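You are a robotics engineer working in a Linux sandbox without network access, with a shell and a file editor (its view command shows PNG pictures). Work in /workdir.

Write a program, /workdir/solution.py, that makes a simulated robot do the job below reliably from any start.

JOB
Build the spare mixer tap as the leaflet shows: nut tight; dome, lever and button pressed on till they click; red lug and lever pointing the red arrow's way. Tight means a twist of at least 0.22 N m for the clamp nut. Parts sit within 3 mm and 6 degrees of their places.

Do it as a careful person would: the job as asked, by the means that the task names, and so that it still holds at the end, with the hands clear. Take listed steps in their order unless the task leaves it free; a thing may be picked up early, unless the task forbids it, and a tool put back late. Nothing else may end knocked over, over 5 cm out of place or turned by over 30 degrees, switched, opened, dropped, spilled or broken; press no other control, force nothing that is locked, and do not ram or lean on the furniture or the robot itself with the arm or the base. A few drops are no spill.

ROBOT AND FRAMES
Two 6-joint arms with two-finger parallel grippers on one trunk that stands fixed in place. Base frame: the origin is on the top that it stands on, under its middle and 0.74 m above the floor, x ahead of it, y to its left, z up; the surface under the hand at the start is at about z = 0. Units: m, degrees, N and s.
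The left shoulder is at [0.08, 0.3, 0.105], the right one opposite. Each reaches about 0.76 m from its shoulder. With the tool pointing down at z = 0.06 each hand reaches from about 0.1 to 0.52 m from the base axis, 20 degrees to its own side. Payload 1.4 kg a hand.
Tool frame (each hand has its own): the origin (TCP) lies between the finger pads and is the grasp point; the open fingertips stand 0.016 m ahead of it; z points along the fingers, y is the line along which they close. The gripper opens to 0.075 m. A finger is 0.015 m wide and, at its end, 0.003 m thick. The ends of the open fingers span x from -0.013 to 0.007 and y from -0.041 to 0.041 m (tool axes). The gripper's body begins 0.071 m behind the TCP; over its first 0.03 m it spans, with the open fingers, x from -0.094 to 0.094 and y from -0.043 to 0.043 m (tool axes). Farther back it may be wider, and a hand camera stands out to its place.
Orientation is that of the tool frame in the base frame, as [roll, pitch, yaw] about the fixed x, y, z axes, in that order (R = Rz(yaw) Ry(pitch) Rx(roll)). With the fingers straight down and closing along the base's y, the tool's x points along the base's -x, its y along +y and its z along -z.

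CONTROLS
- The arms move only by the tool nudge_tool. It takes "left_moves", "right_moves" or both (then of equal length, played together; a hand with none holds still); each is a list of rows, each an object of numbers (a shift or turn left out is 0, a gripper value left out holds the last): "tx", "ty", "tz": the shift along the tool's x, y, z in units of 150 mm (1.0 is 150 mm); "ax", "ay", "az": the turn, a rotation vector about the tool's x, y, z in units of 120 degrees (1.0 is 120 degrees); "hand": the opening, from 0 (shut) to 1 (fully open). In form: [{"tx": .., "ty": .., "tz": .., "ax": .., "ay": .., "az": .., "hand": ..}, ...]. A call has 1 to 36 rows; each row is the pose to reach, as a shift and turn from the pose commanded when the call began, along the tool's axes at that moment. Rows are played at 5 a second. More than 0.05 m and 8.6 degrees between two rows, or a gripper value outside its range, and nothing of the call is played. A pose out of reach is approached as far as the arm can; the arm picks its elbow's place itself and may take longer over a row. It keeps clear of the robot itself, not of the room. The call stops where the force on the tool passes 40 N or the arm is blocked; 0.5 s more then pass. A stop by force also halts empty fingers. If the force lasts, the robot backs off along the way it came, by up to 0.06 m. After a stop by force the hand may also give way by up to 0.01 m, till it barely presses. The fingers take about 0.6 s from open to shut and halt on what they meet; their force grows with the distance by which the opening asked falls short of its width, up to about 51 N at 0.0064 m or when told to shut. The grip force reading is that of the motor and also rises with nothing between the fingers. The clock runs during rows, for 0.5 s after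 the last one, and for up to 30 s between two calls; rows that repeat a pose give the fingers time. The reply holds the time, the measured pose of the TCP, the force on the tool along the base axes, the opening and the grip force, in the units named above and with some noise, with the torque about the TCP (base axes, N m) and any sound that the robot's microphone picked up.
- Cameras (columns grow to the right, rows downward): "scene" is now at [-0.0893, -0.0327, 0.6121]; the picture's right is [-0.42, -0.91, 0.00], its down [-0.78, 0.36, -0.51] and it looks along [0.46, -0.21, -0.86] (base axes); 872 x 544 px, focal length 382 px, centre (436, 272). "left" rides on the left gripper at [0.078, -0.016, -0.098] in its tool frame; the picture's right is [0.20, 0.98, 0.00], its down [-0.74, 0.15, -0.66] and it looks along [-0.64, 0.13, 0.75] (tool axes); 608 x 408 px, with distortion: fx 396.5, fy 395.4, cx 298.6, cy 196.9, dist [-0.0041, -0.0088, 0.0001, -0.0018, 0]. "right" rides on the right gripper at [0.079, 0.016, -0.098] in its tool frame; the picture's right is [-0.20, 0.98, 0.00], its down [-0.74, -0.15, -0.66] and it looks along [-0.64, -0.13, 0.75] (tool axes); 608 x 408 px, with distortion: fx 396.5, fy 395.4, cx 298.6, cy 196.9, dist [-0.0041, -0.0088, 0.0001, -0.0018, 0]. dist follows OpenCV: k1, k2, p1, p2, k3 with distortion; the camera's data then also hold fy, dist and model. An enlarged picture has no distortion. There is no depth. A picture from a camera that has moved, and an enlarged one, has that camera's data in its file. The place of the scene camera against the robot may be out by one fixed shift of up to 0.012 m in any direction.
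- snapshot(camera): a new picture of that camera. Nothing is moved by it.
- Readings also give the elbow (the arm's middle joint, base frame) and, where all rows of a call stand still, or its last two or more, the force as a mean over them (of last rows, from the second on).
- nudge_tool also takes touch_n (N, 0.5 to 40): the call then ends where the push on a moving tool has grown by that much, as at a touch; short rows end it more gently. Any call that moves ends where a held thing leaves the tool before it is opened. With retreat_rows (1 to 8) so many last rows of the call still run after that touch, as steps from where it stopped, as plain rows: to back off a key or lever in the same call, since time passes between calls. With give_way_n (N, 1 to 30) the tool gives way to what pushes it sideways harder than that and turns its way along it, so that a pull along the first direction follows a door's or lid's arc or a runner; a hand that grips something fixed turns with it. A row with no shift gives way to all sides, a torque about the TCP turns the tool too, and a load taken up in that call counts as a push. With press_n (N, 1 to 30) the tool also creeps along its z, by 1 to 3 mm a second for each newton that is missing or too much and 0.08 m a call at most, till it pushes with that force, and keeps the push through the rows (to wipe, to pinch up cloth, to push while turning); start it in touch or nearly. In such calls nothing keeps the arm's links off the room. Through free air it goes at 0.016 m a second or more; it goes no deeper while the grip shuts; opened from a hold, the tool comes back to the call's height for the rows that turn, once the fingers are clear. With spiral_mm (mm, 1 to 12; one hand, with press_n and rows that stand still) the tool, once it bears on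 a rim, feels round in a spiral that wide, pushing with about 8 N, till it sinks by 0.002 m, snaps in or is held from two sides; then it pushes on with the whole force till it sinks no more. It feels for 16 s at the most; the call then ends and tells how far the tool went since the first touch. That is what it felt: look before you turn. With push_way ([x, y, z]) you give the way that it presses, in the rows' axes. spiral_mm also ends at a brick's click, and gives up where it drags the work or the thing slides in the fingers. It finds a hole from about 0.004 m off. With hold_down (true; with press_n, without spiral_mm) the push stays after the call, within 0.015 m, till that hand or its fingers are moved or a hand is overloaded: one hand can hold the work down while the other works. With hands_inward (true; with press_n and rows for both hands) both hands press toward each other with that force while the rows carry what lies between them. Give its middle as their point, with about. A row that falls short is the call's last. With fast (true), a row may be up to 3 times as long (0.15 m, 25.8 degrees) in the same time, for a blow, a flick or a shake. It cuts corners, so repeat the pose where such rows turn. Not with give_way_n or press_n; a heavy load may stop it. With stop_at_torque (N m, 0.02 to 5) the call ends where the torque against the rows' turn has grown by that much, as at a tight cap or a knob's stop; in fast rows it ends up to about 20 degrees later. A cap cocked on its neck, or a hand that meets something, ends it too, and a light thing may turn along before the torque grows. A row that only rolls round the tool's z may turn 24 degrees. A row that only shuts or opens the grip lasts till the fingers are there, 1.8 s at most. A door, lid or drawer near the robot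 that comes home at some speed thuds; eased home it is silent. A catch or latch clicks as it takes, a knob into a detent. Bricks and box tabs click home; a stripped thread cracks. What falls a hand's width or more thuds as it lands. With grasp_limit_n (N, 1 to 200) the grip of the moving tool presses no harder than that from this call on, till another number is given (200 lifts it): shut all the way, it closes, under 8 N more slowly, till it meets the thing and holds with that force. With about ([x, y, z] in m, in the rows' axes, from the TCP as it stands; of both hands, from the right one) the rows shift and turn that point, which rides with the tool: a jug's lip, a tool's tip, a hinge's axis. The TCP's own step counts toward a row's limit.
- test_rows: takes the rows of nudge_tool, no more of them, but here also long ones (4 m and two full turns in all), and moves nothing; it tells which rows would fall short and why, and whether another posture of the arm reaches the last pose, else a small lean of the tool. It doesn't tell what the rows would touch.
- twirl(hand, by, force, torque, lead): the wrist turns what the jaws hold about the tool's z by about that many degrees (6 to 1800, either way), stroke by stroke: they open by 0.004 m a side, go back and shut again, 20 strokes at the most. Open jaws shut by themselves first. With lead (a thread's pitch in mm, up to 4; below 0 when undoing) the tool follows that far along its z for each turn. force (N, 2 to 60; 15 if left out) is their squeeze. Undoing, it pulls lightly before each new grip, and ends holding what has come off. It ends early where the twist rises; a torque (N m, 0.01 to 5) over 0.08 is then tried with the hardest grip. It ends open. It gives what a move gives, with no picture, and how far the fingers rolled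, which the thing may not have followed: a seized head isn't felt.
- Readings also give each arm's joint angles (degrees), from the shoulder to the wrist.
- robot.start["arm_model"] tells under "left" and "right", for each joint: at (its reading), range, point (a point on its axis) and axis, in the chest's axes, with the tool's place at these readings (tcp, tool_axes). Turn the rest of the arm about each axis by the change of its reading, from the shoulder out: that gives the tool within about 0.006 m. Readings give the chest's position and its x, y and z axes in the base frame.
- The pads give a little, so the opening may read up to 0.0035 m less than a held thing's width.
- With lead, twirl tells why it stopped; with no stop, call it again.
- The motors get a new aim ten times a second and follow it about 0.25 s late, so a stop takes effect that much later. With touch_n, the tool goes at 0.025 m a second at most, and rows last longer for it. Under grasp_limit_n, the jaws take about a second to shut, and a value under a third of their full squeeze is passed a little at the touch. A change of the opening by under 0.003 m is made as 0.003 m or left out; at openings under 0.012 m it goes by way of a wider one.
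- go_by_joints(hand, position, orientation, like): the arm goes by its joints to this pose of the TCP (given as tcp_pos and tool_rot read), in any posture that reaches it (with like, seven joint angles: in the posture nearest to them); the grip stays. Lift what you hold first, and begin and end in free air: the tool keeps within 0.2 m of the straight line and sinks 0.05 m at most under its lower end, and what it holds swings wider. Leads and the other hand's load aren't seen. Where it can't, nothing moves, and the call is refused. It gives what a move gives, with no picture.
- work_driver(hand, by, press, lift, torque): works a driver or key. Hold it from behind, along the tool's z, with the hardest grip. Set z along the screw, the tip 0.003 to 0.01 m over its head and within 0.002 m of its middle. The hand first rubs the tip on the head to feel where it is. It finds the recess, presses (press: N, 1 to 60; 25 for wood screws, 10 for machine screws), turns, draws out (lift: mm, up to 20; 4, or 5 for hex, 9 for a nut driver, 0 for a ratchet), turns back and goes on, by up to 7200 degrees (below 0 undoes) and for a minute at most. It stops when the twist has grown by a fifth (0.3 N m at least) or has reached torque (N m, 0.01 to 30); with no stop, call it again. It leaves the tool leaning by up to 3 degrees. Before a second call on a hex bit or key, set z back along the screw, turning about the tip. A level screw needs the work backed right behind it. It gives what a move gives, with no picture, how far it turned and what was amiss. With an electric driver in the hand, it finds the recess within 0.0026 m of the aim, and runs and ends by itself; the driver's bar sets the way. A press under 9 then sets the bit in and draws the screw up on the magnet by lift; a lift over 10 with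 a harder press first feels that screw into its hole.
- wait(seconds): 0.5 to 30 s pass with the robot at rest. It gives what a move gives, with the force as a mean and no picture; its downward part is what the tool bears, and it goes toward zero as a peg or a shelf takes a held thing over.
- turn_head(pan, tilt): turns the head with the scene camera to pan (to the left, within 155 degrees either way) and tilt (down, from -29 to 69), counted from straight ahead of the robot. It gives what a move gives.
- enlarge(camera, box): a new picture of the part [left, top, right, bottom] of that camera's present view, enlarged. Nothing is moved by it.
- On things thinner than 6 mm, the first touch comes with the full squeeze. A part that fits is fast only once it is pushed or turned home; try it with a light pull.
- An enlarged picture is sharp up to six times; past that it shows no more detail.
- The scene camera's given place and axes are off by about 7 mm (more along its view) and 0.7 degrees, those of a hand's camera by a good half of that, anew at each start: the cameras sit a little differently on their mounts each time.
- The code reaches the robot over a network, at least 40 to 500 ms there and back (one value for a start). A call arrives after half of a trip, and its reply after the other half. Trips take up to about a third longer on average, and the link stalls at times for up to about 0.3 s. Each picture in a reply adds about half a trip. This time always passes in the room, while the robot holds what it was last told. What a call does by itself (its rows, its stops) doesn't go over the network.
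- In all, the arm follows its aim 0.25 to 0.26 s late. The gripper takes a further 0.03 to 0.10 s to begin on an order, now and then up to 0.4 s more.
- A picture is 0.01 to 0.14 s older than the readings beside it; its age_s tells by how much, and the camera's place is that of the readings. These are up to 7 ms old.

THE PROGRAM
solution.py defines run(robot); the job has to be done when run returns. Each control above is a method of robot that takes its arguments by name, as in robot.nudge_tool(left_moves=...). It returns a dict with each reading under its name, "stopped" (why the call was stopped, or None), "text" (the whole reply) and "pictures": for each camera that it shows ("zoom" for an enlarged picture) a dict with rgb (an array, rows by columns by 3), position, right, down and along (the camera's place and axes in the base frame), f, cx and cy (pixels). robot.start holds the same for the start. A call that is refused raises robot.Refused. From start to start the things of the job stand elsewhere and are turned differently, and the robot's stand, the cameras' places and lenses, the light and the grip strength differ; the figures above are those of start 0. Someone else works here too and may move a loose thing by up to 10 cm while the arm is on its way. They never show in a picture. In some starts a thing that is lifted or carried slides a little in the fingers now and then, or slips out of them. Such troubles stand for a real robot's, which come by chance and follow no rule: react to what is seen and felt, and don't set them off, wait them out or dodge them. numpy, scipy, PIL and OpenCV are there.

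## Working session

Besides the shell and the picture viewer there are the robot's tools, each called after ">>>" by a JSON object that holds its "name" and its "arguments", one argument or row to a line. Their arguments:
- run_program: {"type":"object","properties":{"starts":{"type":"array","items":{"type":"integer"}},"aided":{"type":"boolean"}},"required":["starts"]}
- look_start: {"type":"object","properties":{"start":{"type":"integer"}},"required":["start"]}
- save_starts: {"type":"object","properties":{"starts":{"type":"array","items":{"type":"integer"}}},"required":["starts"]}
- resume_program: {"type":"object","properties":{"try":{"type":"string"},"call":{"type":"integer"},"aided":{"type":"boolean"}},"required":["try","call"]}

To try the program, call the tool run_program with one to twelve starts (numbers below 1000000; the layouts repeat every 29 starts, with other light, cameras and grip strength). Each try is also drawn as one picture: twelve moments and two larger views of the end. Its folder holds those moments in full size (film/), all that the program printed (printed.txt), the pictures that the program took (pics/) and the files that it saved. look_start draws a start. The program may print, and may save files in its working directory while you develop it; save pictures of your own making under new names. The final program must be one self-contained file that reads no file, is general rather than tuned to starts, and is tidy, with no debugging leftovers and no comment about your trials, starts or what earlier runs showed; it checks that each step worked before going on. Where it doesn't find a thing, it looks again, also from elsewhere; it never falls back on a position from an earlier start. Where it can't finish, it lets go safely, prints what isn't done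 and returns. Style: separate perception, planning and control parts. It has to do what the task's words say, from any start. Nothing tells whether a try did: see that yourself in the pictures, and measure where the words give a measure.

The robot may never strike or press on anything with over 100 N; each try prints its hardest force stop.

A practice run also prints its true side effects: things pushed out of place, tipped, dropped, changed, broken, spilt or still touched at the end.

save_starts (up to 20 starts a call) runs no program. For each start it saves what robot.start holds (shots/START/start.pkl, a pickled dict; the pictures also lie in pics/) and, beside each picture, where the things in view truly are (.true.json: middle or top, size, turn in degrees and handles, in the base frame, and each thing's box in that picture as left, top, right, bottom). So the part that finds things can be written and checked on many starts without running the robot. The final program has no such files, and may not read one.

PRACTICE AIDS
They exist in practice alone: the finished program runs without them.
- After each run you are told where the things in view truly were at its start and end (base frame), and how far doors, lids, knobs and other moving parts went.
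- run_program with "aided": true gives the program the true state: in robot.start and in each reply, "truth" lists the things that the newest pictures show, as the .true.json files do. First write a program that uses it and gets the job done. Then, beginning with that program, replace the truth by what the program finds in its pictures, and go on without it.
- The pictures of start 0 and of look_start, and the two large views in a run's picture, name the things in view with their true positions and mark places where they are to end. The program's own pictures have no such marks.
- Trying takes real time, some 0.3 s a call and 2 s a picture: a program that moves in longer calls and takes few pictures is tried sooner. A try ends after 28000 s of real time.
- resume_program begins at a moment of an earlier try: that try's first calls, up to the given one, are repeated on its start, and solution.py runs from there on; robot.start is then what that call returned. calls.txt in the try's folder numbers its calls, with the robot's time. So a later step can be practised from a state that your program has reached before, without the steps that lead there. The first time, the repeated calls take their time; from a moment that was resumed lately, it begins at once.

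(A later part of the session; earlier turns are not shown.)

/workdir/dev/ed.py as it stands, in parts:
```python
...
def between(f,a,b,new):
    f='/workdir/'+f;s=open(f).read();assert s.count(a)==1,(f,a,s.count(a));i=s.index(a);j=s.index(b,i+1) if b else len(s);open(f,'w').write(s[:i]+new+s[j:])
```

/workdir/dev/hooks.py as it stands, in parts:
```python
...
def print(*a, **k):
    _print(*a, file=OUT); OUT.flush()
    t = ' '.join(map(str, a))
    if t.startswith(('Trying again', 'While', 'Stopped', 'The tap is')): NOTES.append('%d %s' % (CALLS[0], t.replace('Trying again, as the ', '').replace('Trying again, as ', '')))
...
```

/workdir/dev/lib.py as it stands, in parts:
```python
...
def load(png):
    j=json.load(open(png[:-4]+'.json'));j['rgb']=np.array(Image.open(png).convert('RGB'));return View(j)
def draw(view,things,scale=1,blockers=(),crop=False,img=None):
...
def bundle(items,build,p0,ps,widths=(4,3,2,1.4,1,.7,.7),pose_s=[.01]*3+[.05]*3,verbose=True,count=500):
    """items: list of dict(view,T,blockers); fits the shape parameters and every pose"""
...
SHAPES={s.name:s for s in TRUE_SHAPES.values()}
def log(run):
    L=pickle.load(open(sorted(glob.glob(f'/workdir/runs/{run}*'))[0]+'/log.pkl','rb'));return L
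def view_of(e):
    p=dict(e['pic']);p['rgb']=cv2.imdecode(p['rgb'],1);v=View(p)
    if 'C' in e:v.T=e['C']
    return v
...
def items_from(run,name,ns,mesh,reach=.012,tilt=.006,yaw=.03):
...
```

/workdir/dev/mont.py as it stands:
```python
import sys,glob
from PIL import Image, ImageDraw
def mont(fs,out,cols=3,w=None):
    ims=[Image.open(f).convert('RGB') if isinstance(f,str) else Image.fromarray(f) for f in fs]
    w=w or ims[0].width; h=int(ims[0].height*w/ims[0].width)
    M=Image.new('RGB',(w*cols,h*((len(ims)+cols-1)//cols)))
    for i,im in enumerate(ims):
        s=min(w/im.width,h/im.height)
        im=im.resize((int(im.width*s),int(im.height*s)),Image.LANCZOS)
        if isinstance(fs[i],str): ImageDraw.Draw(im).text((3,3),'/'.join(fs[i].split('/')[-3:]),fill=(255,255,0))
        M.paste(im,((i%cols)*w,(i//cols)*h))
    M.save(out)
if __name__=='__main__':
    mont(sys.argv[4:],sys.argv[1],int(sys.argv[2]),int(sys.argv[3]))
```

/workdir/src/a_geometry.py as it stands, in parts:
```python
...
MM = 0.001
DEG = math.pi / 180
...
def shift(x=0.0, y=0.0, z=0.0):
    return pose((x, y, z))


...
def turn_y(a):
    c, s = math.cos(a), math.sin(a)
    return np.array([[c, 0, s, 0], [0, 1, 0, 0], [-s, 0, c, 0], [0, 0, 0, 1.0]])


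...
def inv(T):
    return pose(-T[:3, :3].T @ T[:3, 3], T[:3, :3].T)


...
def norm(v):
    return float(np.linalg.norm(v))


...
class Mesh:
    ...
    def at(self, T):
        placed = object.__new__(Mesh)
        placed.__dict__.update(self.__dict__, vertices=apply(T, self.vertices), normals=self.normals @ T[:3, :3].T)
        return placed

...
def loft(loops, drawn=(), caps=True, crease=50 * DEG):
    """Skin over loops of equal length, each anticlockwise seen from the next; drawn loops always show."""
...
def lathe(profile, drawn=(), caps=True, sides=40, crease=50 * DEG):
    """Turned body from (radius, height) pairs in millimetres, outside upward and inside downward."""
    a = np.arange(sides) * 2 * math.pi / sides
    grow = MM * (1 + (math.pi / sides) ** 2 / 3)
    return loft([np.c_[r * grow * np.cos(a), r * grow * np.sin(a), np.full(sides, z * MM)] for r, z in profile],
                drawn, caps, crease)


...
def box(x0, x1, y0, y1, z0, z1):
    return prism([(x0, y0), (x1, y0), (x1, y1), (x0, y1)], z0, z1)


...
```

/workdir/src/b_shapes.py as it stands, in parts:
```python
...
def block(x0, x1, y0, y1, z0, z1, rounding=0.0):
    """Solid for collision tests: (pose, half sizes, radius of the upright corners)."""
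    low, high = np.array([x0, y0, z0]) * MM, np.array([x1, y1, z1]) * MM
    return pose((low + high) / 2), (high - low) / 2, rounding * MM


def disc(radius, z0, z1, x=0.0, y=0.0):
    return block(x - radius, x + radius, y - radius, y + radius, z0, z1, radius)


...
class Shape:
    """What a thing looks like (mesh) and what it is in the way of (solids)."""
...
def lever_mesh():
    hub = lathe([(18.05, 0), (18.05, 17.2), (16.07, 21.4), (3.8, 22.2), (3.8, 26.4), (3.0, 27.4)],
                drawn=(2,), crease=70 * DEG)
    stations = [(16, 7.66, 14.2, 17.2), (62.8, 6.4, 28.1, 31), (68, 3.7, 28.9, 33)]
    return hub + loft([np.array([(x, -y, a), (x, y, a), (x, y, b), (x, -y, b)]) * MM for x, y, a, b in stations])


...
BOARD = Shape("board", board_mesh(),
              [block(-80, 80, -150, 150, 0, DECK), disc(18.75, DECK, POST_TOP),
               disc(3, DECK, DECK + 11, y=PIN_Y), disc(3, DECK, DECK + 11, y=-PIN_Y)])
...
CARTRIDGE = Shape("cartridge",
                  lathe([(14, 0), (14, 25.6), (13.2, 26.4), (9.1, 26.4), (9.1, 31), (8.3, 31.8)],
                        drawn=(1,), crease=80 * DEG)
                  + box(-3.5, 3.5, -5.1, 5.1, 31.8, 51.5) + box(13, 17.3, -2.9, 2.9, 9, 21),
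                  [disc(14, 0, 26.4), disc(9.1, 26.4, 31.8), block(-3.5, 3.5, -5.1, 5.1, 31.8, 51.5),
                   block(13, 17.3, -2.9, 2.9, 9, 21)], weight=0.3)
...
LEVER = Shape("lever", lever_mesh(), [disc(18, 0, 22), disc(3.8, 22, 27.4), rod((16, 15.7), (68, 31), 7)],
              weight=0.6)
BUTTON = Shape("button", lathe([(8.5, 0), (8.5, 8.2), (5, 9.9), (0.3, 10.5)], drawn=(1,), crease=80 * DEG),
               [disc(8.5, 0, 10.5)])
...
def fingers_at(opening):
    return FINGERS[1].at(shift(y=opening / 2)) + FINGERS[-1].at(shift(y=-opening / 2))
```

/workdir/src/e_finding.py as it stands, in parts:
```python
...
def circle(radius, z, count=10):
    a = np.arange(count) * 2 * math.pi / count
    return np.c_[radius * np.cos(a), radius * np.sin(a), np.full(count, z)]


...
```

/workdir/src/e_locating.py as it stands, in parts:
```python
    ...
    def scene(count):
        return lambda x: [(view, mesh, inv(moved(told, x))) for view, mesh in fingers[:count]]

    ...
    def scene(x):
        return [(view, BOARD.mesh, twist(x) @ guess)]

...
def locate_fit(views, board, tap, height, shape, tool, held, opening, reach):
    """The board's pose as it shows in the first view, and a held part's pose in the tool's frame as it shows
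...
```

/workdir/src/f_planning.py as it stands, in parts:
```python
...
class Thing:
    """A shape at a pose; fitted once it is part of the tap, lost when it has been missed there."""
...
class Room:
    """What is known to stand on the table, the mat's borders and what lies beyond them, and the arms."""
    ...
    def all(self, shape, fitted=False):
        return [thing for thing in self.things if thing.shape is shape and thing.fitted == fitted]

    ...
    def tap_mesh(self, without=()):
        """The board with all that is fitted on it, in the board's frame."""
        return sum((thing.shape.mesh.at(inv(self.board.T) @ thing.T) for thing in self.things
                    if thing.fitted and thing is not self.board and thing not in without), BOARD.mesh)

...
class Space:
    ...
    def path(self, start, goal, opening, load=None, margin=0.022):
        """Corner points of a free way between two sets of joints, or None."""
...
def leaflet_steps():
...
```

```bash
cd /workdir/dev; cat > rep.py <<'E'
from lib import *
ENTRY={s.shape.name:s.entry for s in leaflet_steps()}
def cases(run,name):
    """argument sets of locate_fit for looks with a witness"""
    L=log(run);out=[]
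    for a,b in zip(L,L[1:]):
        if 'world' in a and 'world' in b and a['side']!=b['side'] and b['side']!='scene' and a['world']['loads']:
            W=a['world'];side,(i,held)=next(iter(W['loads'].items()))
            if W['things'][i][0]!=name or b['side']==side:continue
            room=Room();room.things=[Thing(SHAPES[n],T,f) for n,T,f in W['things']];room.board=room.all(BOARD,True)[0]
            tool,op=a['tools'][side] if a['side']=='scene' else (a['C']@inv(a['mount']),a['opening'])
            out.append(dict(run=run,n=b['n'],views=[view_of(a),view_of(b)],board=room.board.T,tap=room.tap_mesh(),height=ENTRY[name],shape=SHAPES[name],tool=tool,held=held,opening=op,
                            wfing=(fingers_at(b['opening']),inv(b['mount']))))
    return out
def overlay(fit,scale=1):
    ims=[]
    for k,(view,_,_) in enumerate(fit.scene(fit.x)):
        im=view.rgb.copy()
        for p,h in zip(fit.traces[k].uv,fit.hits[k]):cv2.circle(im,(int(p[0]*8),int(p[1]*8)),9,(0,255,255) if h else (255,0,255),-1,cv2.LINE_AA,3)
        ims.append(im)
    return ims
E
cat > lv2.py <<'E'
from rep import *
import lib
got=[]
_t=lib.triangulate
def tri(s,sh,h):
    r=_t(s,sh,h);got.append((s,r));return r
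lib.triangulate=tri
items=[]
for st,ns in ((33,(368,373)),(35,(388,397)),(37,(435,440)),(39,(686,)),(45,(429,)),(51,(401,)),(48,(442,))):
    for c in cases('020_start%d'%st,'lever'):
        if c['n'] in ns:
            lib.locate_fit(c['views'],c['board'],c['tap'],c['height'],c['shape'],c['tool'],c['held'],c['opening'],.003)
            s,(held,fit)=got[-1]
            for k,x in enumerate(s):
                x.view._slopes=None
                items.append(dict(view=x.view,T=x.tool@held,blockers=x.blockers+([c['wfing']] if k else []),kind=k,s=[.004]*3+[.03]*3))
for st,ns in ((33,(357,)),(35,(351,370)),(37,(421,)),(39,(613,)),(40,(484,504)),(41,(408,)),(45,(394,415)),(48,(412,432)),(51,(383,))):
    for it in items_from('020_start%d'%st,'lever',ns,LEVER.mesh):
        it.pop('e');it['kind']=2;it['s']=[.004]*3+[.004,.004,.03];it['view']._slopes=None;items.append(it)
for it in items:
    v=it['view'];it['view']=dict(v.__dict__)
    it['blockers']=[(m.__dict__,T) for m,T in it['blockers']]
pickle.dump(items,open('/tmp/lever_items.pkl','wb'));print(len(items))
E
time python lv2.py
```

```text
33
real	0m10.364s
user	0m18.981s
sys	0m0.411s
```

```bash
cd /workdir/dev; cat > lv3.py <<'E'
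from rep import *
items=pickle.load(open('/tmp/lever_items.pkl','rb'))
def obj(c,d):
    o=object.__new__(c);o.__dict__.update(d);return o
for it in items:
    it['view']=obj(View,it['view']);it['blockers']=[(obj(Mesh,m),T) for m,T in it['blockers']]
def build(p):
    r0,r1,z1,r2,z2,z3,rp,zp,rp2,zp2, zc,ang,th,ch,w0,w1,x1,w2,x2,th2=p
    hub=lathe([(r0,0),(r1,z1),(r2,z2),(rp,z3),(rp,zp),(rp2,zp2)],drawn=(2,),crease=70*DEG)
    loops=[]
    for x,w,t in ((0,w0,th),(x1,w1,th),(x2,w2,th2)):
        loops.append(np.array([(x,-w,ch-t),(x,ch-w,-t),(x,w-ch,-t),(x,w,ch-t),(x,w,t-ch),(x,w-ch,t),(x,ch-w,t),(x,-w,t-ch)])*MM)
    return hub+loft(loops,crease=75*DEG).at(shift(15*MM,0,zc*MM)@turn_y(-ang*DEG))
p0=[18.05,18.05,17.2,16.07,21.4,22.2,3.8,26.4,3,27.4, 15.5,16.5,2.3,1,7.7,6.5,50,3.7,55.5,2.2]
ps=[.0,.3,1,.5,.5,.5,.3,.5,.3,.5, 1,2,.5,.3,.5,.5,2,1,1,.5]
p=bundle(items,build,p0,ps,widths=(4,4,3,3,2,1.4,1,.7,.7))
m=build(p)
ims=[draw(it['view'],[(m,it['T'])],1.5,it['blockers'],crop=True) for it in [items[k] for k in (0,1,4,5,8,9,12,13,20,22,24,27)]]
ims=[cv2.resize(i,None,fx=min(500/i.shape[1],380/i.shape[0]),fy=min(500/i.shape[1],380/i.shape[0])) for i in ims]
ims=[np.pad(i,((0,380-i.shape[0]),(0,500-i.shape[1]),(0,0))) for i in ims]
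mont(ims,'/tmp/m.png',4,450)
E
time python lv3.py; grep -h "lever" ../shots/0/pics/000_scene.true.json | head -0; python - <<'E'
import json
for t in json.load(open('/workdir/shots/0/pics/000_scene.true.json'))['things']:
    if 'lever' in t['name'] or 'nut' in t['name']: print(t)
E
```

```text
p [18.05 18.14 16.19 16.18 20.49 21.46  3.95 24.89  2.95 26.52 14.52 16.78  2.23  0.58  7.69  6.32 49.95  3.91 55.32  2.19] 
 sd [0.   0.02 0.06 0.01 0.03 0.04 0.01 0.06 0.05 0.06 0.03 0.04 0.02 0.02 0.01 0.01 0.09 0.03 0.07 0.01] 
 support [0.78 0.94 0.75 0.93 0.75 0.73 0.74 0.72 0.76 0.85 0.66 0.84 0.82 0.75 0.84 0.87 0.82 0.91 0.85 0.95 0.87 0.9  0.92 0.83 0.93 0.91 0.95 0.93 0.84 0.83 0.85 0.92 0.97]
{'name': 'clamp nut', 'centre': [0.324, -0.392, 0.009], 'size': [0.043, 0.043, 0.018], 'yaw': 35.0, 'tilt': 0, 'foot_top_z': [0.0, 0.018], 'box': [493, 190, 515, 212]}
{'name': 'steel lever', 'centre': [0.117, -0.549, 0.017], 'size': [0.036, 0.086, 0.034], 'yaw': -99.0, 'tilt': 0, 'foot_top_z': [0.0, 0.034], 'box': [614, 230, 652, 264]}
{'name': 'lever button', 'centre': [0.159, -0.207, 0.005], 'size': [0.017, 0.017, 0.01], 'yaw': -44.0, 'tilt': 0, 'foot_top_z': [0.0, 0.011], 'box': [455, 296, 465, 307]}
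real	0m4.282s
user	0m6.554s
sys	0m0.901s
```

View /tmp/m.png

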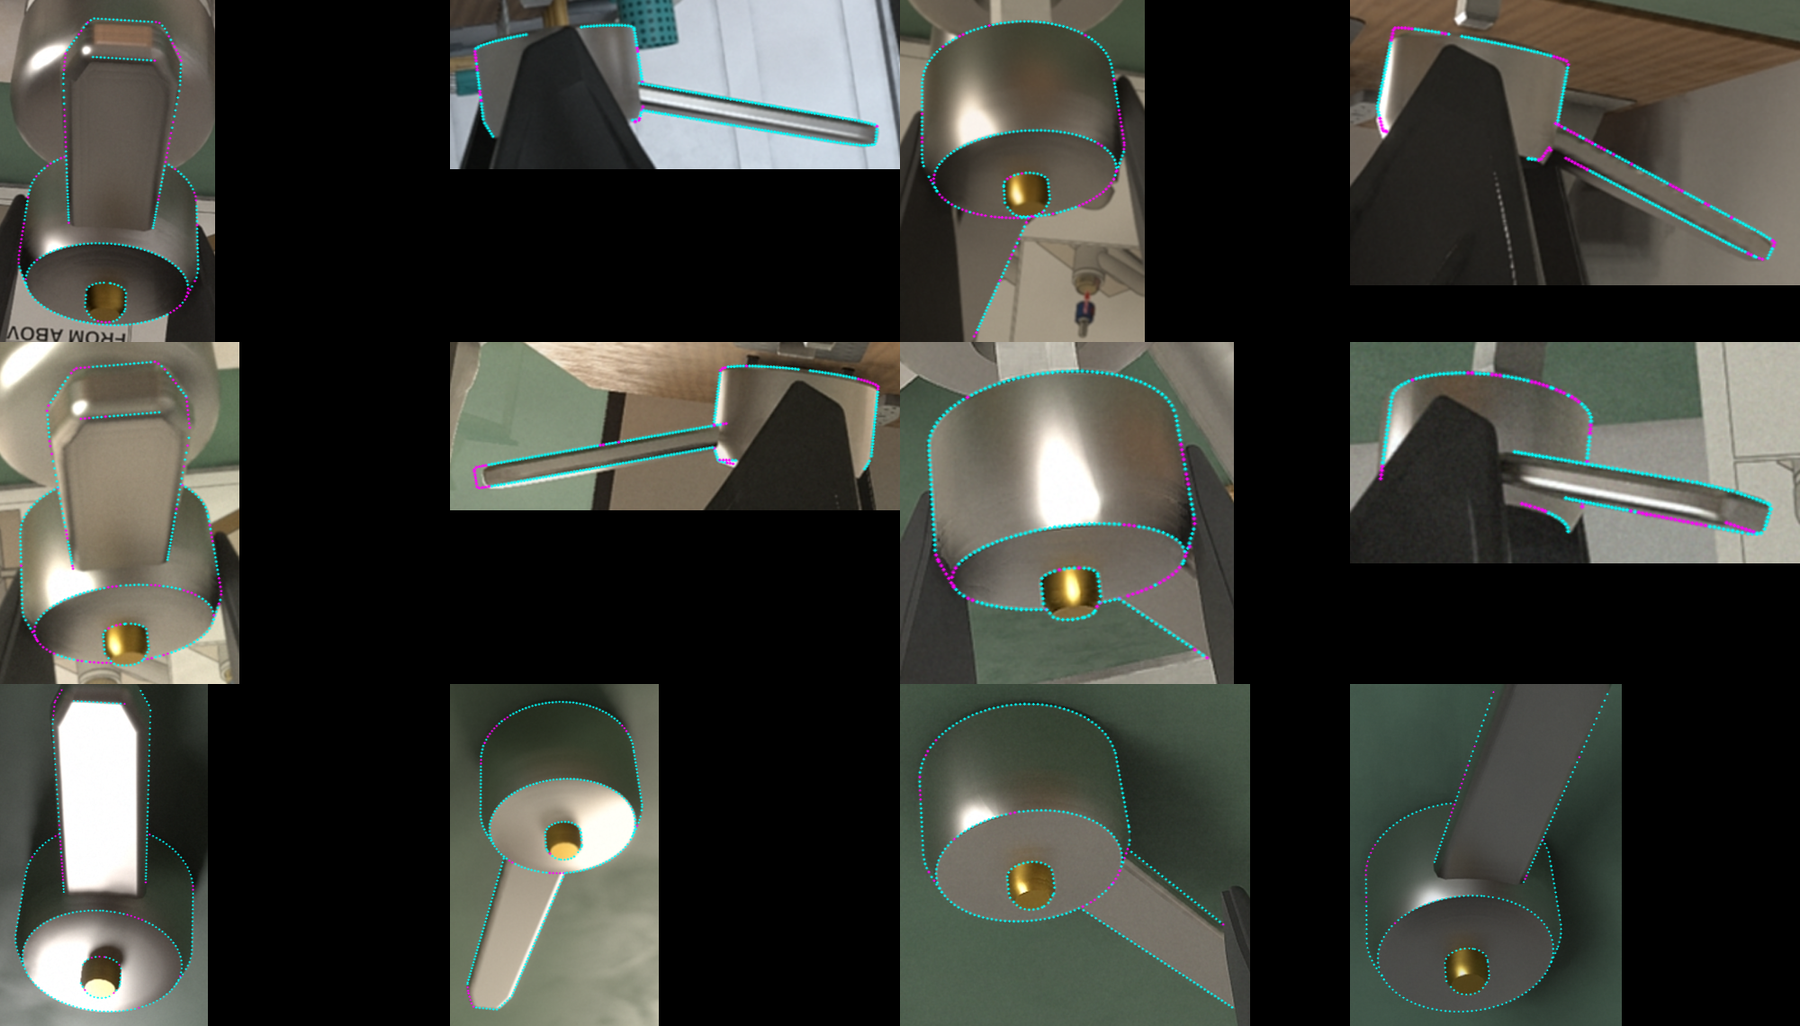

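```bash
cd /workdir/dev; python - <<'E'
s=open('lv3.py').read()
s=s.replace("x2,th2=p","x2,th2,cb,hb=p").replace("lathe([(r0,0),(r1,z1),(r2,z2),(rp,z3),(rp,zp),(rp2,zp2)],drawn=(2,)","lathe([(r0-cb,0),(r0,hb),(r0,z1),(r2,z2),(rp,z3),(rp,zp),(rp2,zp2)],drawn=(3,)")
s=s.replace("p0=[18.05,18.05,17.2,16.07,21.4,22.2,3.8,26.4,3,27.4, 15.5,16.5,2.3,1,7.7,6.5,50,3.7,55.5,2.2]","p0=[18.0,18.0,17.2,16.07,21.4,22.4,3.9,25.9,3,27.5, 15.5,16.8,2.23,.6,7.65,6.3,49.6,3.9,55,2.2,1,1.2]")
s=s.replace("1,1,.5]","1,1,.5,.5,.5]").replace("p=bundle(items,build,p0,ps,widths=(4,4,3,3,2,1.4,1,.7,.7))","""for it in items: it['T']=it['T']@shift(z=-.0008)
p=bundle(items,build,p0,ps,widths=(4,4,3,3,2,1.4,1,1,.7,.7))
print(build(p).vertices.min(0),build(p).vertices.max(0))""")
open('lv3.py','w').write(s)
E
python lv3.py
```

```text
p [18.   18.   17.17 16.07 21.37 22.33  3.93 25.73  2.94 27.36 15.39 16.77  2.28  0.63  7.63  6.25 49.36  3.95 54.76  2.2   1.29  1.17] 
 sd [0.   0.3  0.07 0.01 0.05 0.06 0.01 0.08 0.05 0.07 0.05 0.04 0.02 0.03 0.01 0.01 0.08 0.03 0.06 0.01 0.08 0.06] 
 support [0.78 0.84 0.77 0.91 0.75 0.78 0.74 0.74 0.72 0.89 0.65 0.87 0.83 0.73 0.83 0.85 0.82 0.89 0.87 0.96 0.87 0.91 0.91 0.85 0.94 0.92 0.96 0.92 0.84 0.84 0.85 0.92 0.96]
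[-0.018 -0.018  0.   ] [0.0681 0.018  0.0333]
```

```bash
cd /workdir; python - <<'E'
import sys;sys.path.insert(0,'dev')
from ed import *
between('src/b_shapes.py','def lever_mesh():','LEAFLET_FACE =','''def lever_mesh():
    hub = lathe([(16.7, 0), (18, 1.2), (18, 17.2), (16.07, 21.4), (3.93, 22.3), (3.93, 25.7), (2.94, 27.4)],
                drawn=(3,), crease=70 * DEG)
    section = np.array([(-1, -1.65), (-0.9, -2.28), (0.9, -2.28), (1, -1.65), (1, 1.65), (0.9, 2.28), (-0.9, 2.28), (-1, 1.65)])
    loops = [np.c_[np.full(8, x), section * (half, 1)] * MM for x, half in ((0, 7.63), (49.4, 6.25), (54.8, 3.95))]
    return hub + loft(loops, crease=75 * DEG).at(shift(15 * MM, 0, 15.4 * MM) @ turn_y(-16.8 * DEG))


''')
E
cat dev/ed.py; sed -n '/^def lever_mesh/,/^def leaflet_mesh/p' src/b_shapes.py
cd dev; cat > it2.py <<'E'
from rep import *
import lib
name=sys.argv[1];got=[]
_t=lib.triangulate
def tri(s,sh,h):
    r=_t(s,sh,h);got.append((s,r));return r
lib.triangulate=tri
items=[]
for st in (33,35,37,39,40,41,45,48,51,55):
    for c in cases('020_start%d'%st,name)[-1:]:
        n=len(got);lib.locate_fit(c['views'],c['board'],c['tap'],c['height'],c['shape'],c['tool'],c['held'],c['opening'],.003)
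        if len(got)==n:continue
        s,(held,fit)=got[-1]
        for k,x in enumerate(s):
            x.view._slopes=None
            items.append(dict(view=x.view,T=x.tool@held,blockers=x.blockers+([c['wfing']] if k else []),kind=k,s=[.004]*3+[.03]*3))
for it in items:
    v=it['view'];it['view']=dict(v.__dict__)
    it['blockers']=[(m.__dict__,T) for m,T in it['blockers']]
pickle.dump(items,open(f'/tmp/{name}_items.pkl','wb'));print(len(items))
E
cat >> rep.py <<'E'
def obj(c,d):
    o=object.__new__(c);o.__dict__.update(d);return o
def load_items(name):
    items=pickle.load(open(f'/tmp/{name}_items.pkl','rb'))
    for it in items:
        it['view']=obj(View,it['view']);it['blockers']=[(obj(Mesh,m),T) for m,T in it['blockers']]
    return items
def sheet(items,m,cols=4,w=400,h=340,scale=2):
    ims=[draw(it['view'],[(m,it['T'])],scale,it['blockers'],crop=True) for it in items]
    ims=[cv2.resize(i,None,fx=min(w/i.shape[1],h/i.shape[0]),fy=min(w/i.shape[1],h/i.shape[0])) for i in ims]
    ims=[np.pad(i,((0,max(0,h-i.shape[0])),(0,max(0,w-i.shape[1])),(0,0))) for i in ims]
    mont(ims,'/tmp/m.png',cols,w)
E
python it2.py cartridge; python - <<'E'
from rep import *
items=load_items('cartridge');sheet(items[:8],CARTRIDGE.mesh)
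import json
for t in json.load(open('/workdir/shots/0/pics/000_scene.true.json'))['things']:
    if 'cartridge' in t['name']: print(t)
E
```

```text
def sub(f,a,b):
    f='/workdir/'+f;s=open(f).read();assert s.count(a)==1,(f,a,s.count(a));open(f,'w').write(s.replace(a,b))
def between(f,a,b,new):
    f='/workdir/'+f;s=open(f).read();assert s.count(a)==1,(f,a,s.count(a));i=s.index(a);j=s.index(b,i+1) if b else len(s);open(f,'w').write(s[:i]+new+s[j:])
def lever_mesh():
    hub = lathe([(16.7, 0), (18, 1.2), (18, 17.2), (16.07, 21.4), (3.93, 22.3), (3.93, 25.7), (2.94, 27.4)],
                drawn=(3,), crease=70 * DEG)
    section = np.array([(-1, -1.65), (-0.9, -2.28), (0.9, -2.28), (1, -1.65), (1, 1.65), (0.9, 2.28), (-0.9, 2.28), (-1, 1.65)])
    loops = [np.c_[np.full(8, x), section * (half, 1)] * MM for x, half in ((0, 7.63), (49.4, 6.25), (54.8, 3.95))]
    return hub + loft(loops, crease=75 * DEG).at(shift(15 * MM, 0, 15.4 * MM) @ turn_y(-16.8 * DEG))


LEAFLET_FACE = shift(-91 * MM, 0, 5 * MM) @ turn_y(30 * DEG)


def leaflet_mesh():
20
{'name': 'tap cartridge', 'centre': [0.639, -0.425, 0.026], 'size': [0.028, 0.031, 0.052], 'yaw': -30.0, 'tilt': 0, 'foot_top_z': [0.0, 0.052]}
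```

View /tmp/m.png

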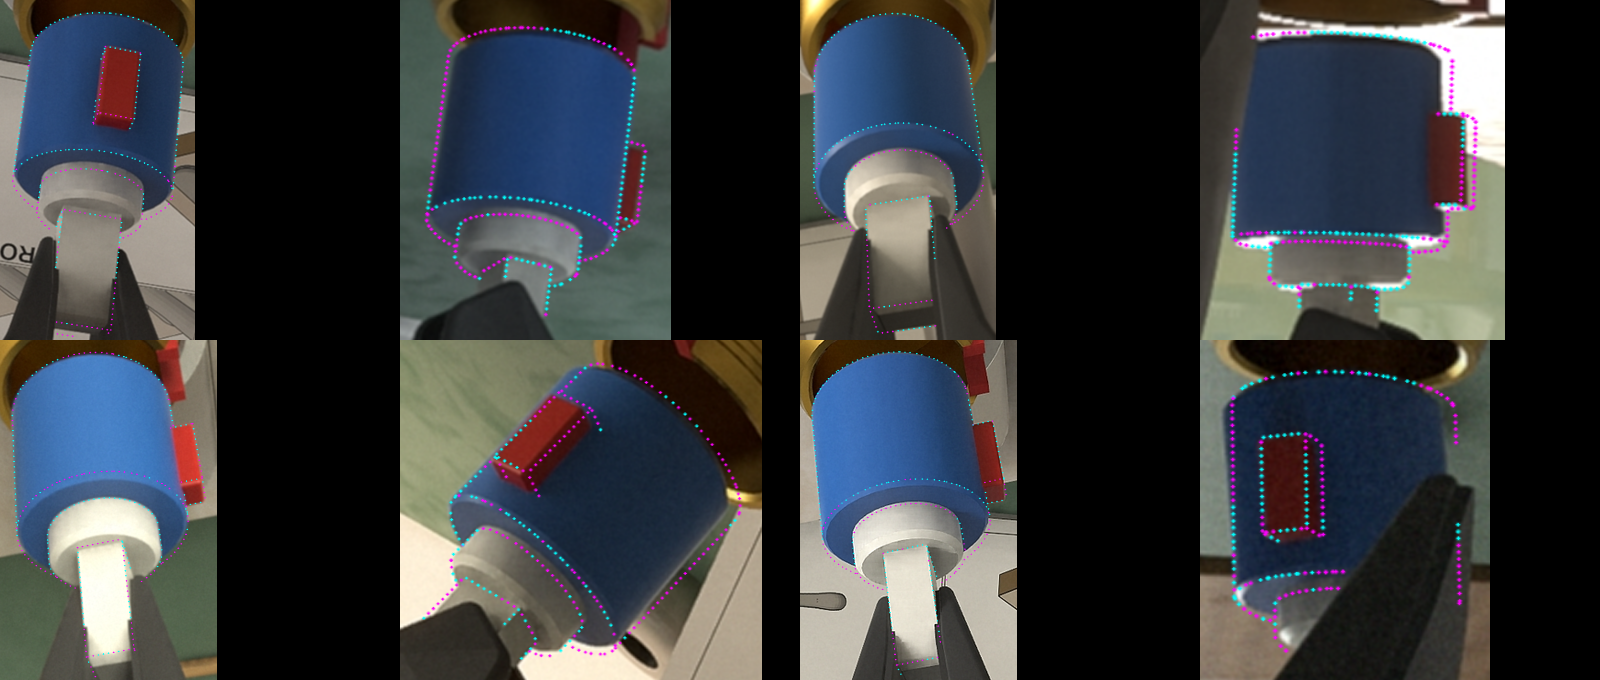

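```bash
cd /workdir/dev; cat > ca1.py <<'E'
from rep import *
items=load_items('cartridge')
def build(p):
    r,c0,z1,c1,z2,r2,z3,c2,z4,sx,sy,zt,lx,ly,l0,l1,ct=p
    return lathe([(r-c0,0),(r,c0),(r,z1),(r-c1,z2),(r2,z2),(r2,z3),(r2-c2,z4)],drawn=(2,),crease=80*DEG)+box(-sx,sx,-sy,sy,z4,zt)+box(12.9,lx,-ly,ly,l0,l1)
p0=[13.75,.5,25.3,.7,26,9,30.3,.8,31.2,3.5,5,51.5,17.1,2.9,9,21,0]
ps=[.3,.3,.6,.3,.6,.3,.6,.3,.6,.3,.3,1,.3,.3,.6,.6,0]
for it in items: it['s']=[.001,.001,.002]+[.02]*3
p=bundle(items,build,p0,ps,widths=(4,4,3,3,2,1.4,1,1,.7,.7))
print([round(norm(it['T'][:3,3])*1e3) for it in items])
sheet(items[:8],build(p))
E
python ca1.py
```

```text
p [13.54  1.89 25.6   0.73 25.43  8.84 30.52  0.72 31.38  3.5   4.99 50.91 16.67  2.72  9.68 21.45  0.  ] 
 sd [0.02 0.06 0.06 0.3  0.06 0.02 0.08 0.04 0.06 0.01 0.02 0.09 0.03 0.01 0.05 0.06 0.  ] 
 support [0.77 0.76 0.76 0.79 0.82 0.7  0.86 0.8  0.78 0.84 0.83 0.75 0.71 0.75 0.81 0.75 0.8  0.8  0.86 0.8 ]
[150, 287, 156, 258, 148, 259, 146, 295, 169, 300, 165, 262, 155, 276, 135, 276, 150, 270, 147, 253]
```

View /tmp/m.png

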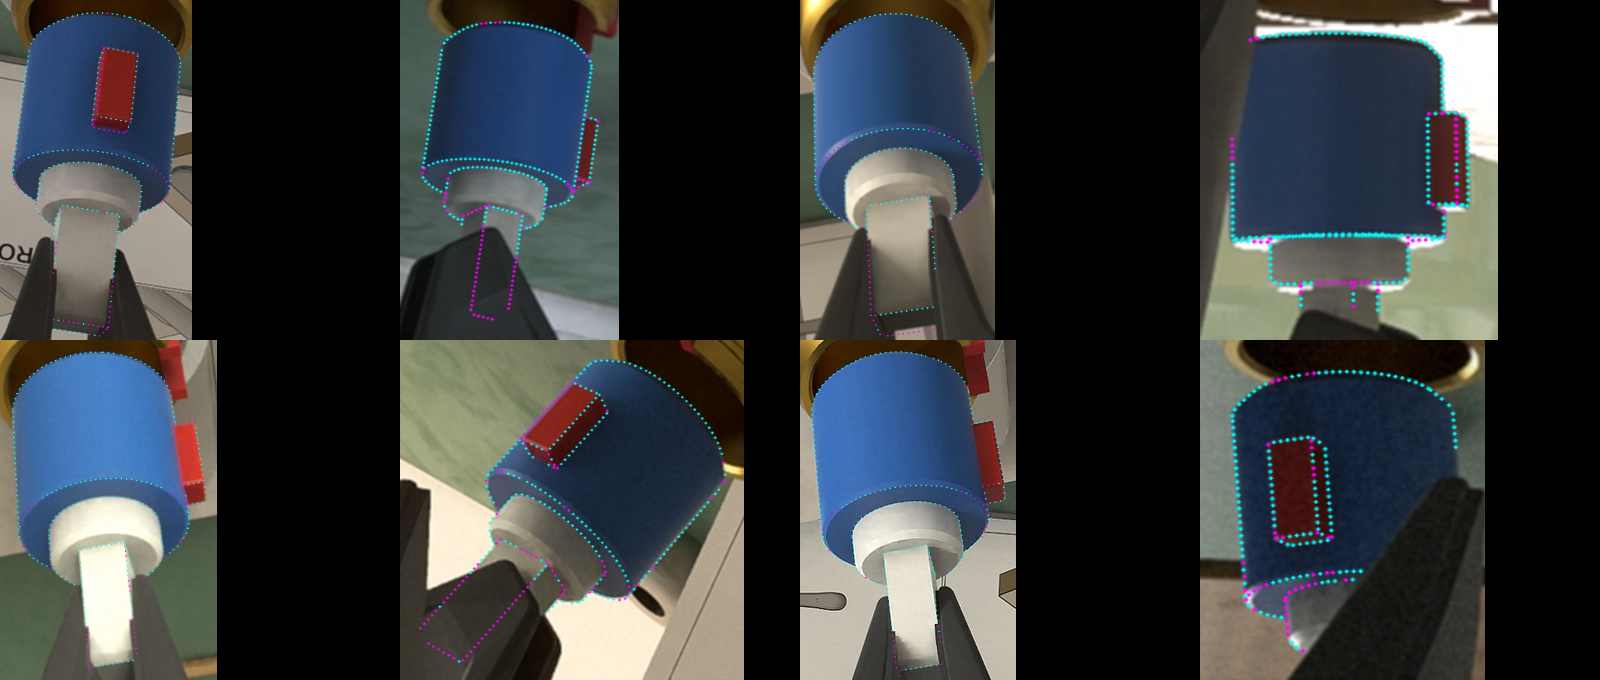

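```bash
cd /workdir; python - <<'E'
import sys;sys.path.insert(0,'dev')
from ed import *
between('src/b_shapes.py','CARTRIDGE = Shape(','NUT = Shape(','''CARTRIDGE = Shape("cartridge",
                  lathe([(11.9, 0), (13.8, 1.9), (13.8, 26), (9, 26), (9, 31.1), (8.27, 32)], crease=80 * DEG)
                  + box(-3.55, 3.55, -5.08, 5.08, 32, 51.9) + box(13.1, 17, -2.8, 2.8, 9.9, 21.9),
                  [disc(14, 0, 26.4), disc(9.1, 26.4, 31.8), block(-3.5, 3.5, -5.1, 5.1, 31.8, 51.5),
                   block(13, 17.3, -2.9, 2.9, 9, 21)], weight=0.3)
''')
E
grep -h -A1 "ontap clamp" runs/020_start{33,35,37,40,41}/out.txt | cut -c1-150; grep -h "TRI button" runs/020_start*/out.txt | cut -c1-120 | head -20; sed -n '/def inspect/,/^    def /p' src/i_survey.py; cd dev; python it2.py button; ls ../runs/020_start40 | grep ontap | tr '\n' ' '
```

```text
[274 483s] ontap clamp nut 0.70 241 [  0.38   0.44 122.64   1.19   0.17 170.35]
   truth clamp nut [0.31, 0.16, 0.13] -152.0 0 [0.121, 0.139]
--
[323 618s] ontap clamp nut 0.72 223 [  0.49   0.26 118.06   0.69   0.65 170.35]
   truth clamp nut [0.31, 0.16, 0.126] -169.0 0 [0.117, 0.135]
--
[274 424s] ontap clamp nut 0.79 270 [ -0.33  -0.   122.48  -0.51  -0.35  30.46]
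   truth clamp nut [0.321, -0.16, 0.13] 89.0 0 [0.121, 0.139]
--
[321 542s] ontap clamp nut 0.74 223 [ -0.33   0.08 117.9   -0.49  -0.28  30.46]
   truth clamp nut [0.321, -0.16, 0.126] 73.0 0 [0.117, 0.135]
--
[321 475s] ontap clamp nut 0.80 282 [   0.53    0.1   122.92   -0.88    0.55 -159.98]
   truth clamp nut [0.269, 0.002, 0.13] 30.0 0 [0.121, 0.139]
--
[378 606s] ontap clamp nut 0.78 257 [   0.51    0.03  118.11   -0.57    0.31 -159.98]
   truth clamp nut [0.269, 0.002, 0.126] 15.0 0 [0.117, 0.135]
--
[270 503s] ontap clamp nut 0.79 280 [ -0.95  -0.07 123.72  -0.17  -0.42  -9.84]
   truth clamp nut [0.186, 0.009, 0.13] -17.0 0 [0.121, 0.139]
--
[273 503s] ontap clamp nut 0.80 281 [ -0.95  -0.06 123.72  -0.2   -0.41  -9.84]
   truth clamp nut [0.186, 0.009, 0.13] -17.0 0 [0.121, 0.139]
--
[275 503s] ontap clamp nut 0.79 280 [ -0.95  -0.07 123.73  -0.19  -0.42  -9.84]
   truth clamp nut [0.186, 0.009, 0.13] -17.0 0 [0.121, 0.139]
--
[299 553s] ontap clamp nut 0.80 282 [ -0.92  -0.15 123.7   -0.15  -0.42  -9.68]
   truth clamp nut [0.186, 0.009, 0.13] -16.0 0 [0.121, 0.139]
--
[302 553s] ontap clamp nut 0.81 285 [ -0.93  -0.14 123.72  -0.14  -0.43  -9.68]
   truth clamp nut [0.186, 0.009, 0.13] -16.0 0 [0.121, 0.139]
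--
[304 553s] ontap clamp nut 0.81 286 [ -0.93  -0.14 123.72  -0.15  -0.42  -9.68]
   truth clamp nut [0.186, 0.009, 0.13] -16.0 0 [0.121, 0.139]
--
[330 612s] ontap clamp nut 0.80 284 [ -0.94  -0.16 123.72  -0.14  -0.42  -9.74]
   truth clamp nut [0.186, 0.009, 0.13] -16.0 0 [0.121, 0.139]
--
[333 612s] ontap clamp nut 0.81 286 [ -0.95  -0.16 123.75  -0.13  -0.42  -9.74]
   truth clamp nut [0.186, 0.009, 0.13] -16.0 0 [0.121, 0.139]
--
[335 612s] ontap clamp nut 0.80 283 [ -0.95  -0.16 123.74  -0.14  -0.42  -9.74]
   truth clamp nut [0.186, 0.009, 0.13] -16.0 0 [0.121, 0.139]
--
[360 669s] ontap clamp nut 0.79 281 [ -0.93  -0.12 123.69  -0.09  -0.41  -9.72]
   truth clamp nut [0.186, 0.009, 0.13] -15.0 0 [0.121, 0.139]
--
[363 669s] ontap clamp nut 0.81 285 [ -0.94  -0.14 123.71  -0.1   -0.41  -9.72]
   truth clamp nut [0.186, 0.009, 0.13] -15.0 0 [0.121, 0.139]
--
[365 669s] ontap clamp nut 0.79 280 [ -0.94  -0.13 123.71  -0.09  -0.42  -9.72]
   truth clamp nut [0.186, 0.009, 0.13] -15.0 0 [0.121, 0.139]
--
[394 731s] ontap clamp nut 0.77 273 [ -0.52  -0.08 122.97  -0.12  -0.44  -9.78]
   truth clamp nut [0.186, 0.009, 0.13] -15.0 0 [0.121, 0.139]
--
[449 877s] ontap clamp nut 0.83 285 [ -0.92   0.03 119.12  -0.12  -0.38  -9.78]
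   truth clamp nut [0.186, 0.009, 0.126] -30.0 0 [0.117, 0.135]
--
[326 512s] ontap clamp nut 0.77 276 [   0.55   -0.    122.72   -0.53    0.06 -150.22]
   truth clamp nut [0.25, -0.042, 0.13] -115.0 0 [0.121, 0.139]
--
[376 636s] ontap clamp nut 0.73 247 [   0.54   -0.06  118.12   -0.32    0.18 -150.22]
   truth clamp nut [0.25, -0.042, 0.126] -131.0 0 [0.117, 0.135]
[400 755s] TRI button [0.77 0.91] 235 [ 0.15 -0.07 -0.17 -0.23  0.51 -0.23] depth -0.28 of 141
[476 780s] TRI button [0.75 0.36] 197 [-0.12 -0.07  0.16  0.05 -0.13  0.38] depth 0.22 of 139
[480 783s] TRI button [0.73 0.18] 167 [ 1.45  0.52 -2.26 -1.37  0.02  0.62] depth -2.76 of 139
[474 747s] TRI button [0.76 0.71] 252 [ 1.14 -0.41 -1.74 -0.2   0.56 -0.28] depth -2.19 of 138
[479 750s] TRI button [0.79 0.72] 253 [ 0.73 -0.2  -1.05 -0.63  0.61 -0.14] depth -1.37 of 137
[717 1022s] TRI button [0.72 0.82] 209 [ 0.61 -0.18 -0.87 -0.54  0.61  0.13] depth -1.14 of 135
[722 1025s] TRI button [0.79 0.89] 224 [ 0.59 -0.18 -0.82 -0.37  0.64  0.02] depth -1.09 of 135
[447 754s] TRI button [0.79 0.83] 228 [ 0.2  -0.03  0.99  0.06  4.06 -0.25] depth 0.14 of 138
[450 755s] TRI button [0.78 0.84] 223 [-0.1  -0.16  1.36  0.    3.54  0.23] depth 0.69 of 138
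[478 771s] TRI button [0.67 0.18] 183 [-1.03 -0.21  1.82  0.51  0.98 -0.05] depth 1.98 of 129
[482 774s] TRI button [0.64 0.14] 178 [ 0.25  0.05 -0.39 -0.08  0.05  0.23] depth -0.48 of 129
[435 714s] TRI button [0.78 0.71] 280 [ 0.45 -0.24 -0.67  0.13  0.08  0.42] depth -0.84 of 145
[439 716s] TRI button [0.75 0.91] 276 [ 0.23 -0.11 -0.37  0.59  0.18 -0.33] depth -0.48 of 145
    def inspect(self, thing, step, least=0.4):
        """Measures a part on the tap and puts its pose right; tells whether it is there at all."""
        board, shape = self.room.board.T, step.shape
        self.face_board()
        yaw = yaw_of(inv(board) @ thing.T)
        yaw = step.yaws[np.abs(wrap(step.yaws - yaw)).argmin()] if step.keyed else yaw
        rises = np.arange(-0.004 * (shape is NUT), min(step.entry - step.home, 0.03) + 0.002, 0.004)
        homes = [shift(z=step.home + rise) @ turn_z(yaw) for rise in rises]
        if shape is SPOUT:
            homes += [homes[0] @ turn_z(aside * DEG) for aside in (-12, -9, -6, -3, 3, 6, 9, 12)]
        view = self.head.picture(np.vstack([apply(board @ T, shape.skin) + 0.012 * way
                                            for T in homes for way in CORNERS]))
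        swing = {SPOUT: 0.15, CARTRIDGE: 0.06, LEVER: 0.06, GASKET: 0.02, PLATE: 0.02}.get(shape, 1e-4)
        T, fit = locate_on_tap(view, board, self.room.tap_mesh([thing]), shape, homes, swing, [])
        if fit.support > least:
            thing.T = board @ T
        return fit.support > least
14
fit_080_ontap.jpg fit_102_ontap.jpg fit_128_ontap.jpg fit_161_ontap.jpg fit_162_ontap.jpg fit_186_ontap.jpg fit_247_ontap.jpg fit_270_ontap.jpg fit_273_ontap.jpg fit_275_ontap.jpg fit_276_ontap.jpg fit_299_ontap.jpg fit_302_ontap.jpg fit_304_ontap.jpg fit_305_ontap.jpg fit_330_ontap.jpg fit_333_ontap.jpg fit_335_ontap.jpg fit_336_ontap.jpg fit_360_ontap.jpg fit_363_ontap.jpg fit_365_ontap.jpg fit_366_ontap.jpg fit_394_ontap.jpg fit_449_ontap.jpg fit_482_ontap.jpg 
```

```bash
cd /workdir/dev; python - <<'E'
from rep import *
items=load_items('button');sheet(items[:14],BUTTON.mesh,cols=7,w=250,h=250,scale=3)
os.system('cp /tmp/m.png /tmp/b.png')
ims=[]
for run,n in (('020_start40',270),('020_start37',321)):
    im=cv2.imread(f'/workdir/runs/{run}/fit_{n}_ontap.jpg')[:,:,::-1];ims.append(np.ascontiguousarray(im))
L=log('020_start40');ims.append(view_of([e for e in L if e['n']==270][0]).rgb)
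mont(ims,'/tmp/n.png',3,583)
a,b=Image.open('/tmp/b.png'),Image.open('/tmp/n.png');M=Image.new('RGB',(1750,a.height+b.height));M.paste(a,(0,0));M.paste(b,(0,a.height));M.save('/tmp/m.png')
E
```

```text
(no output)
```

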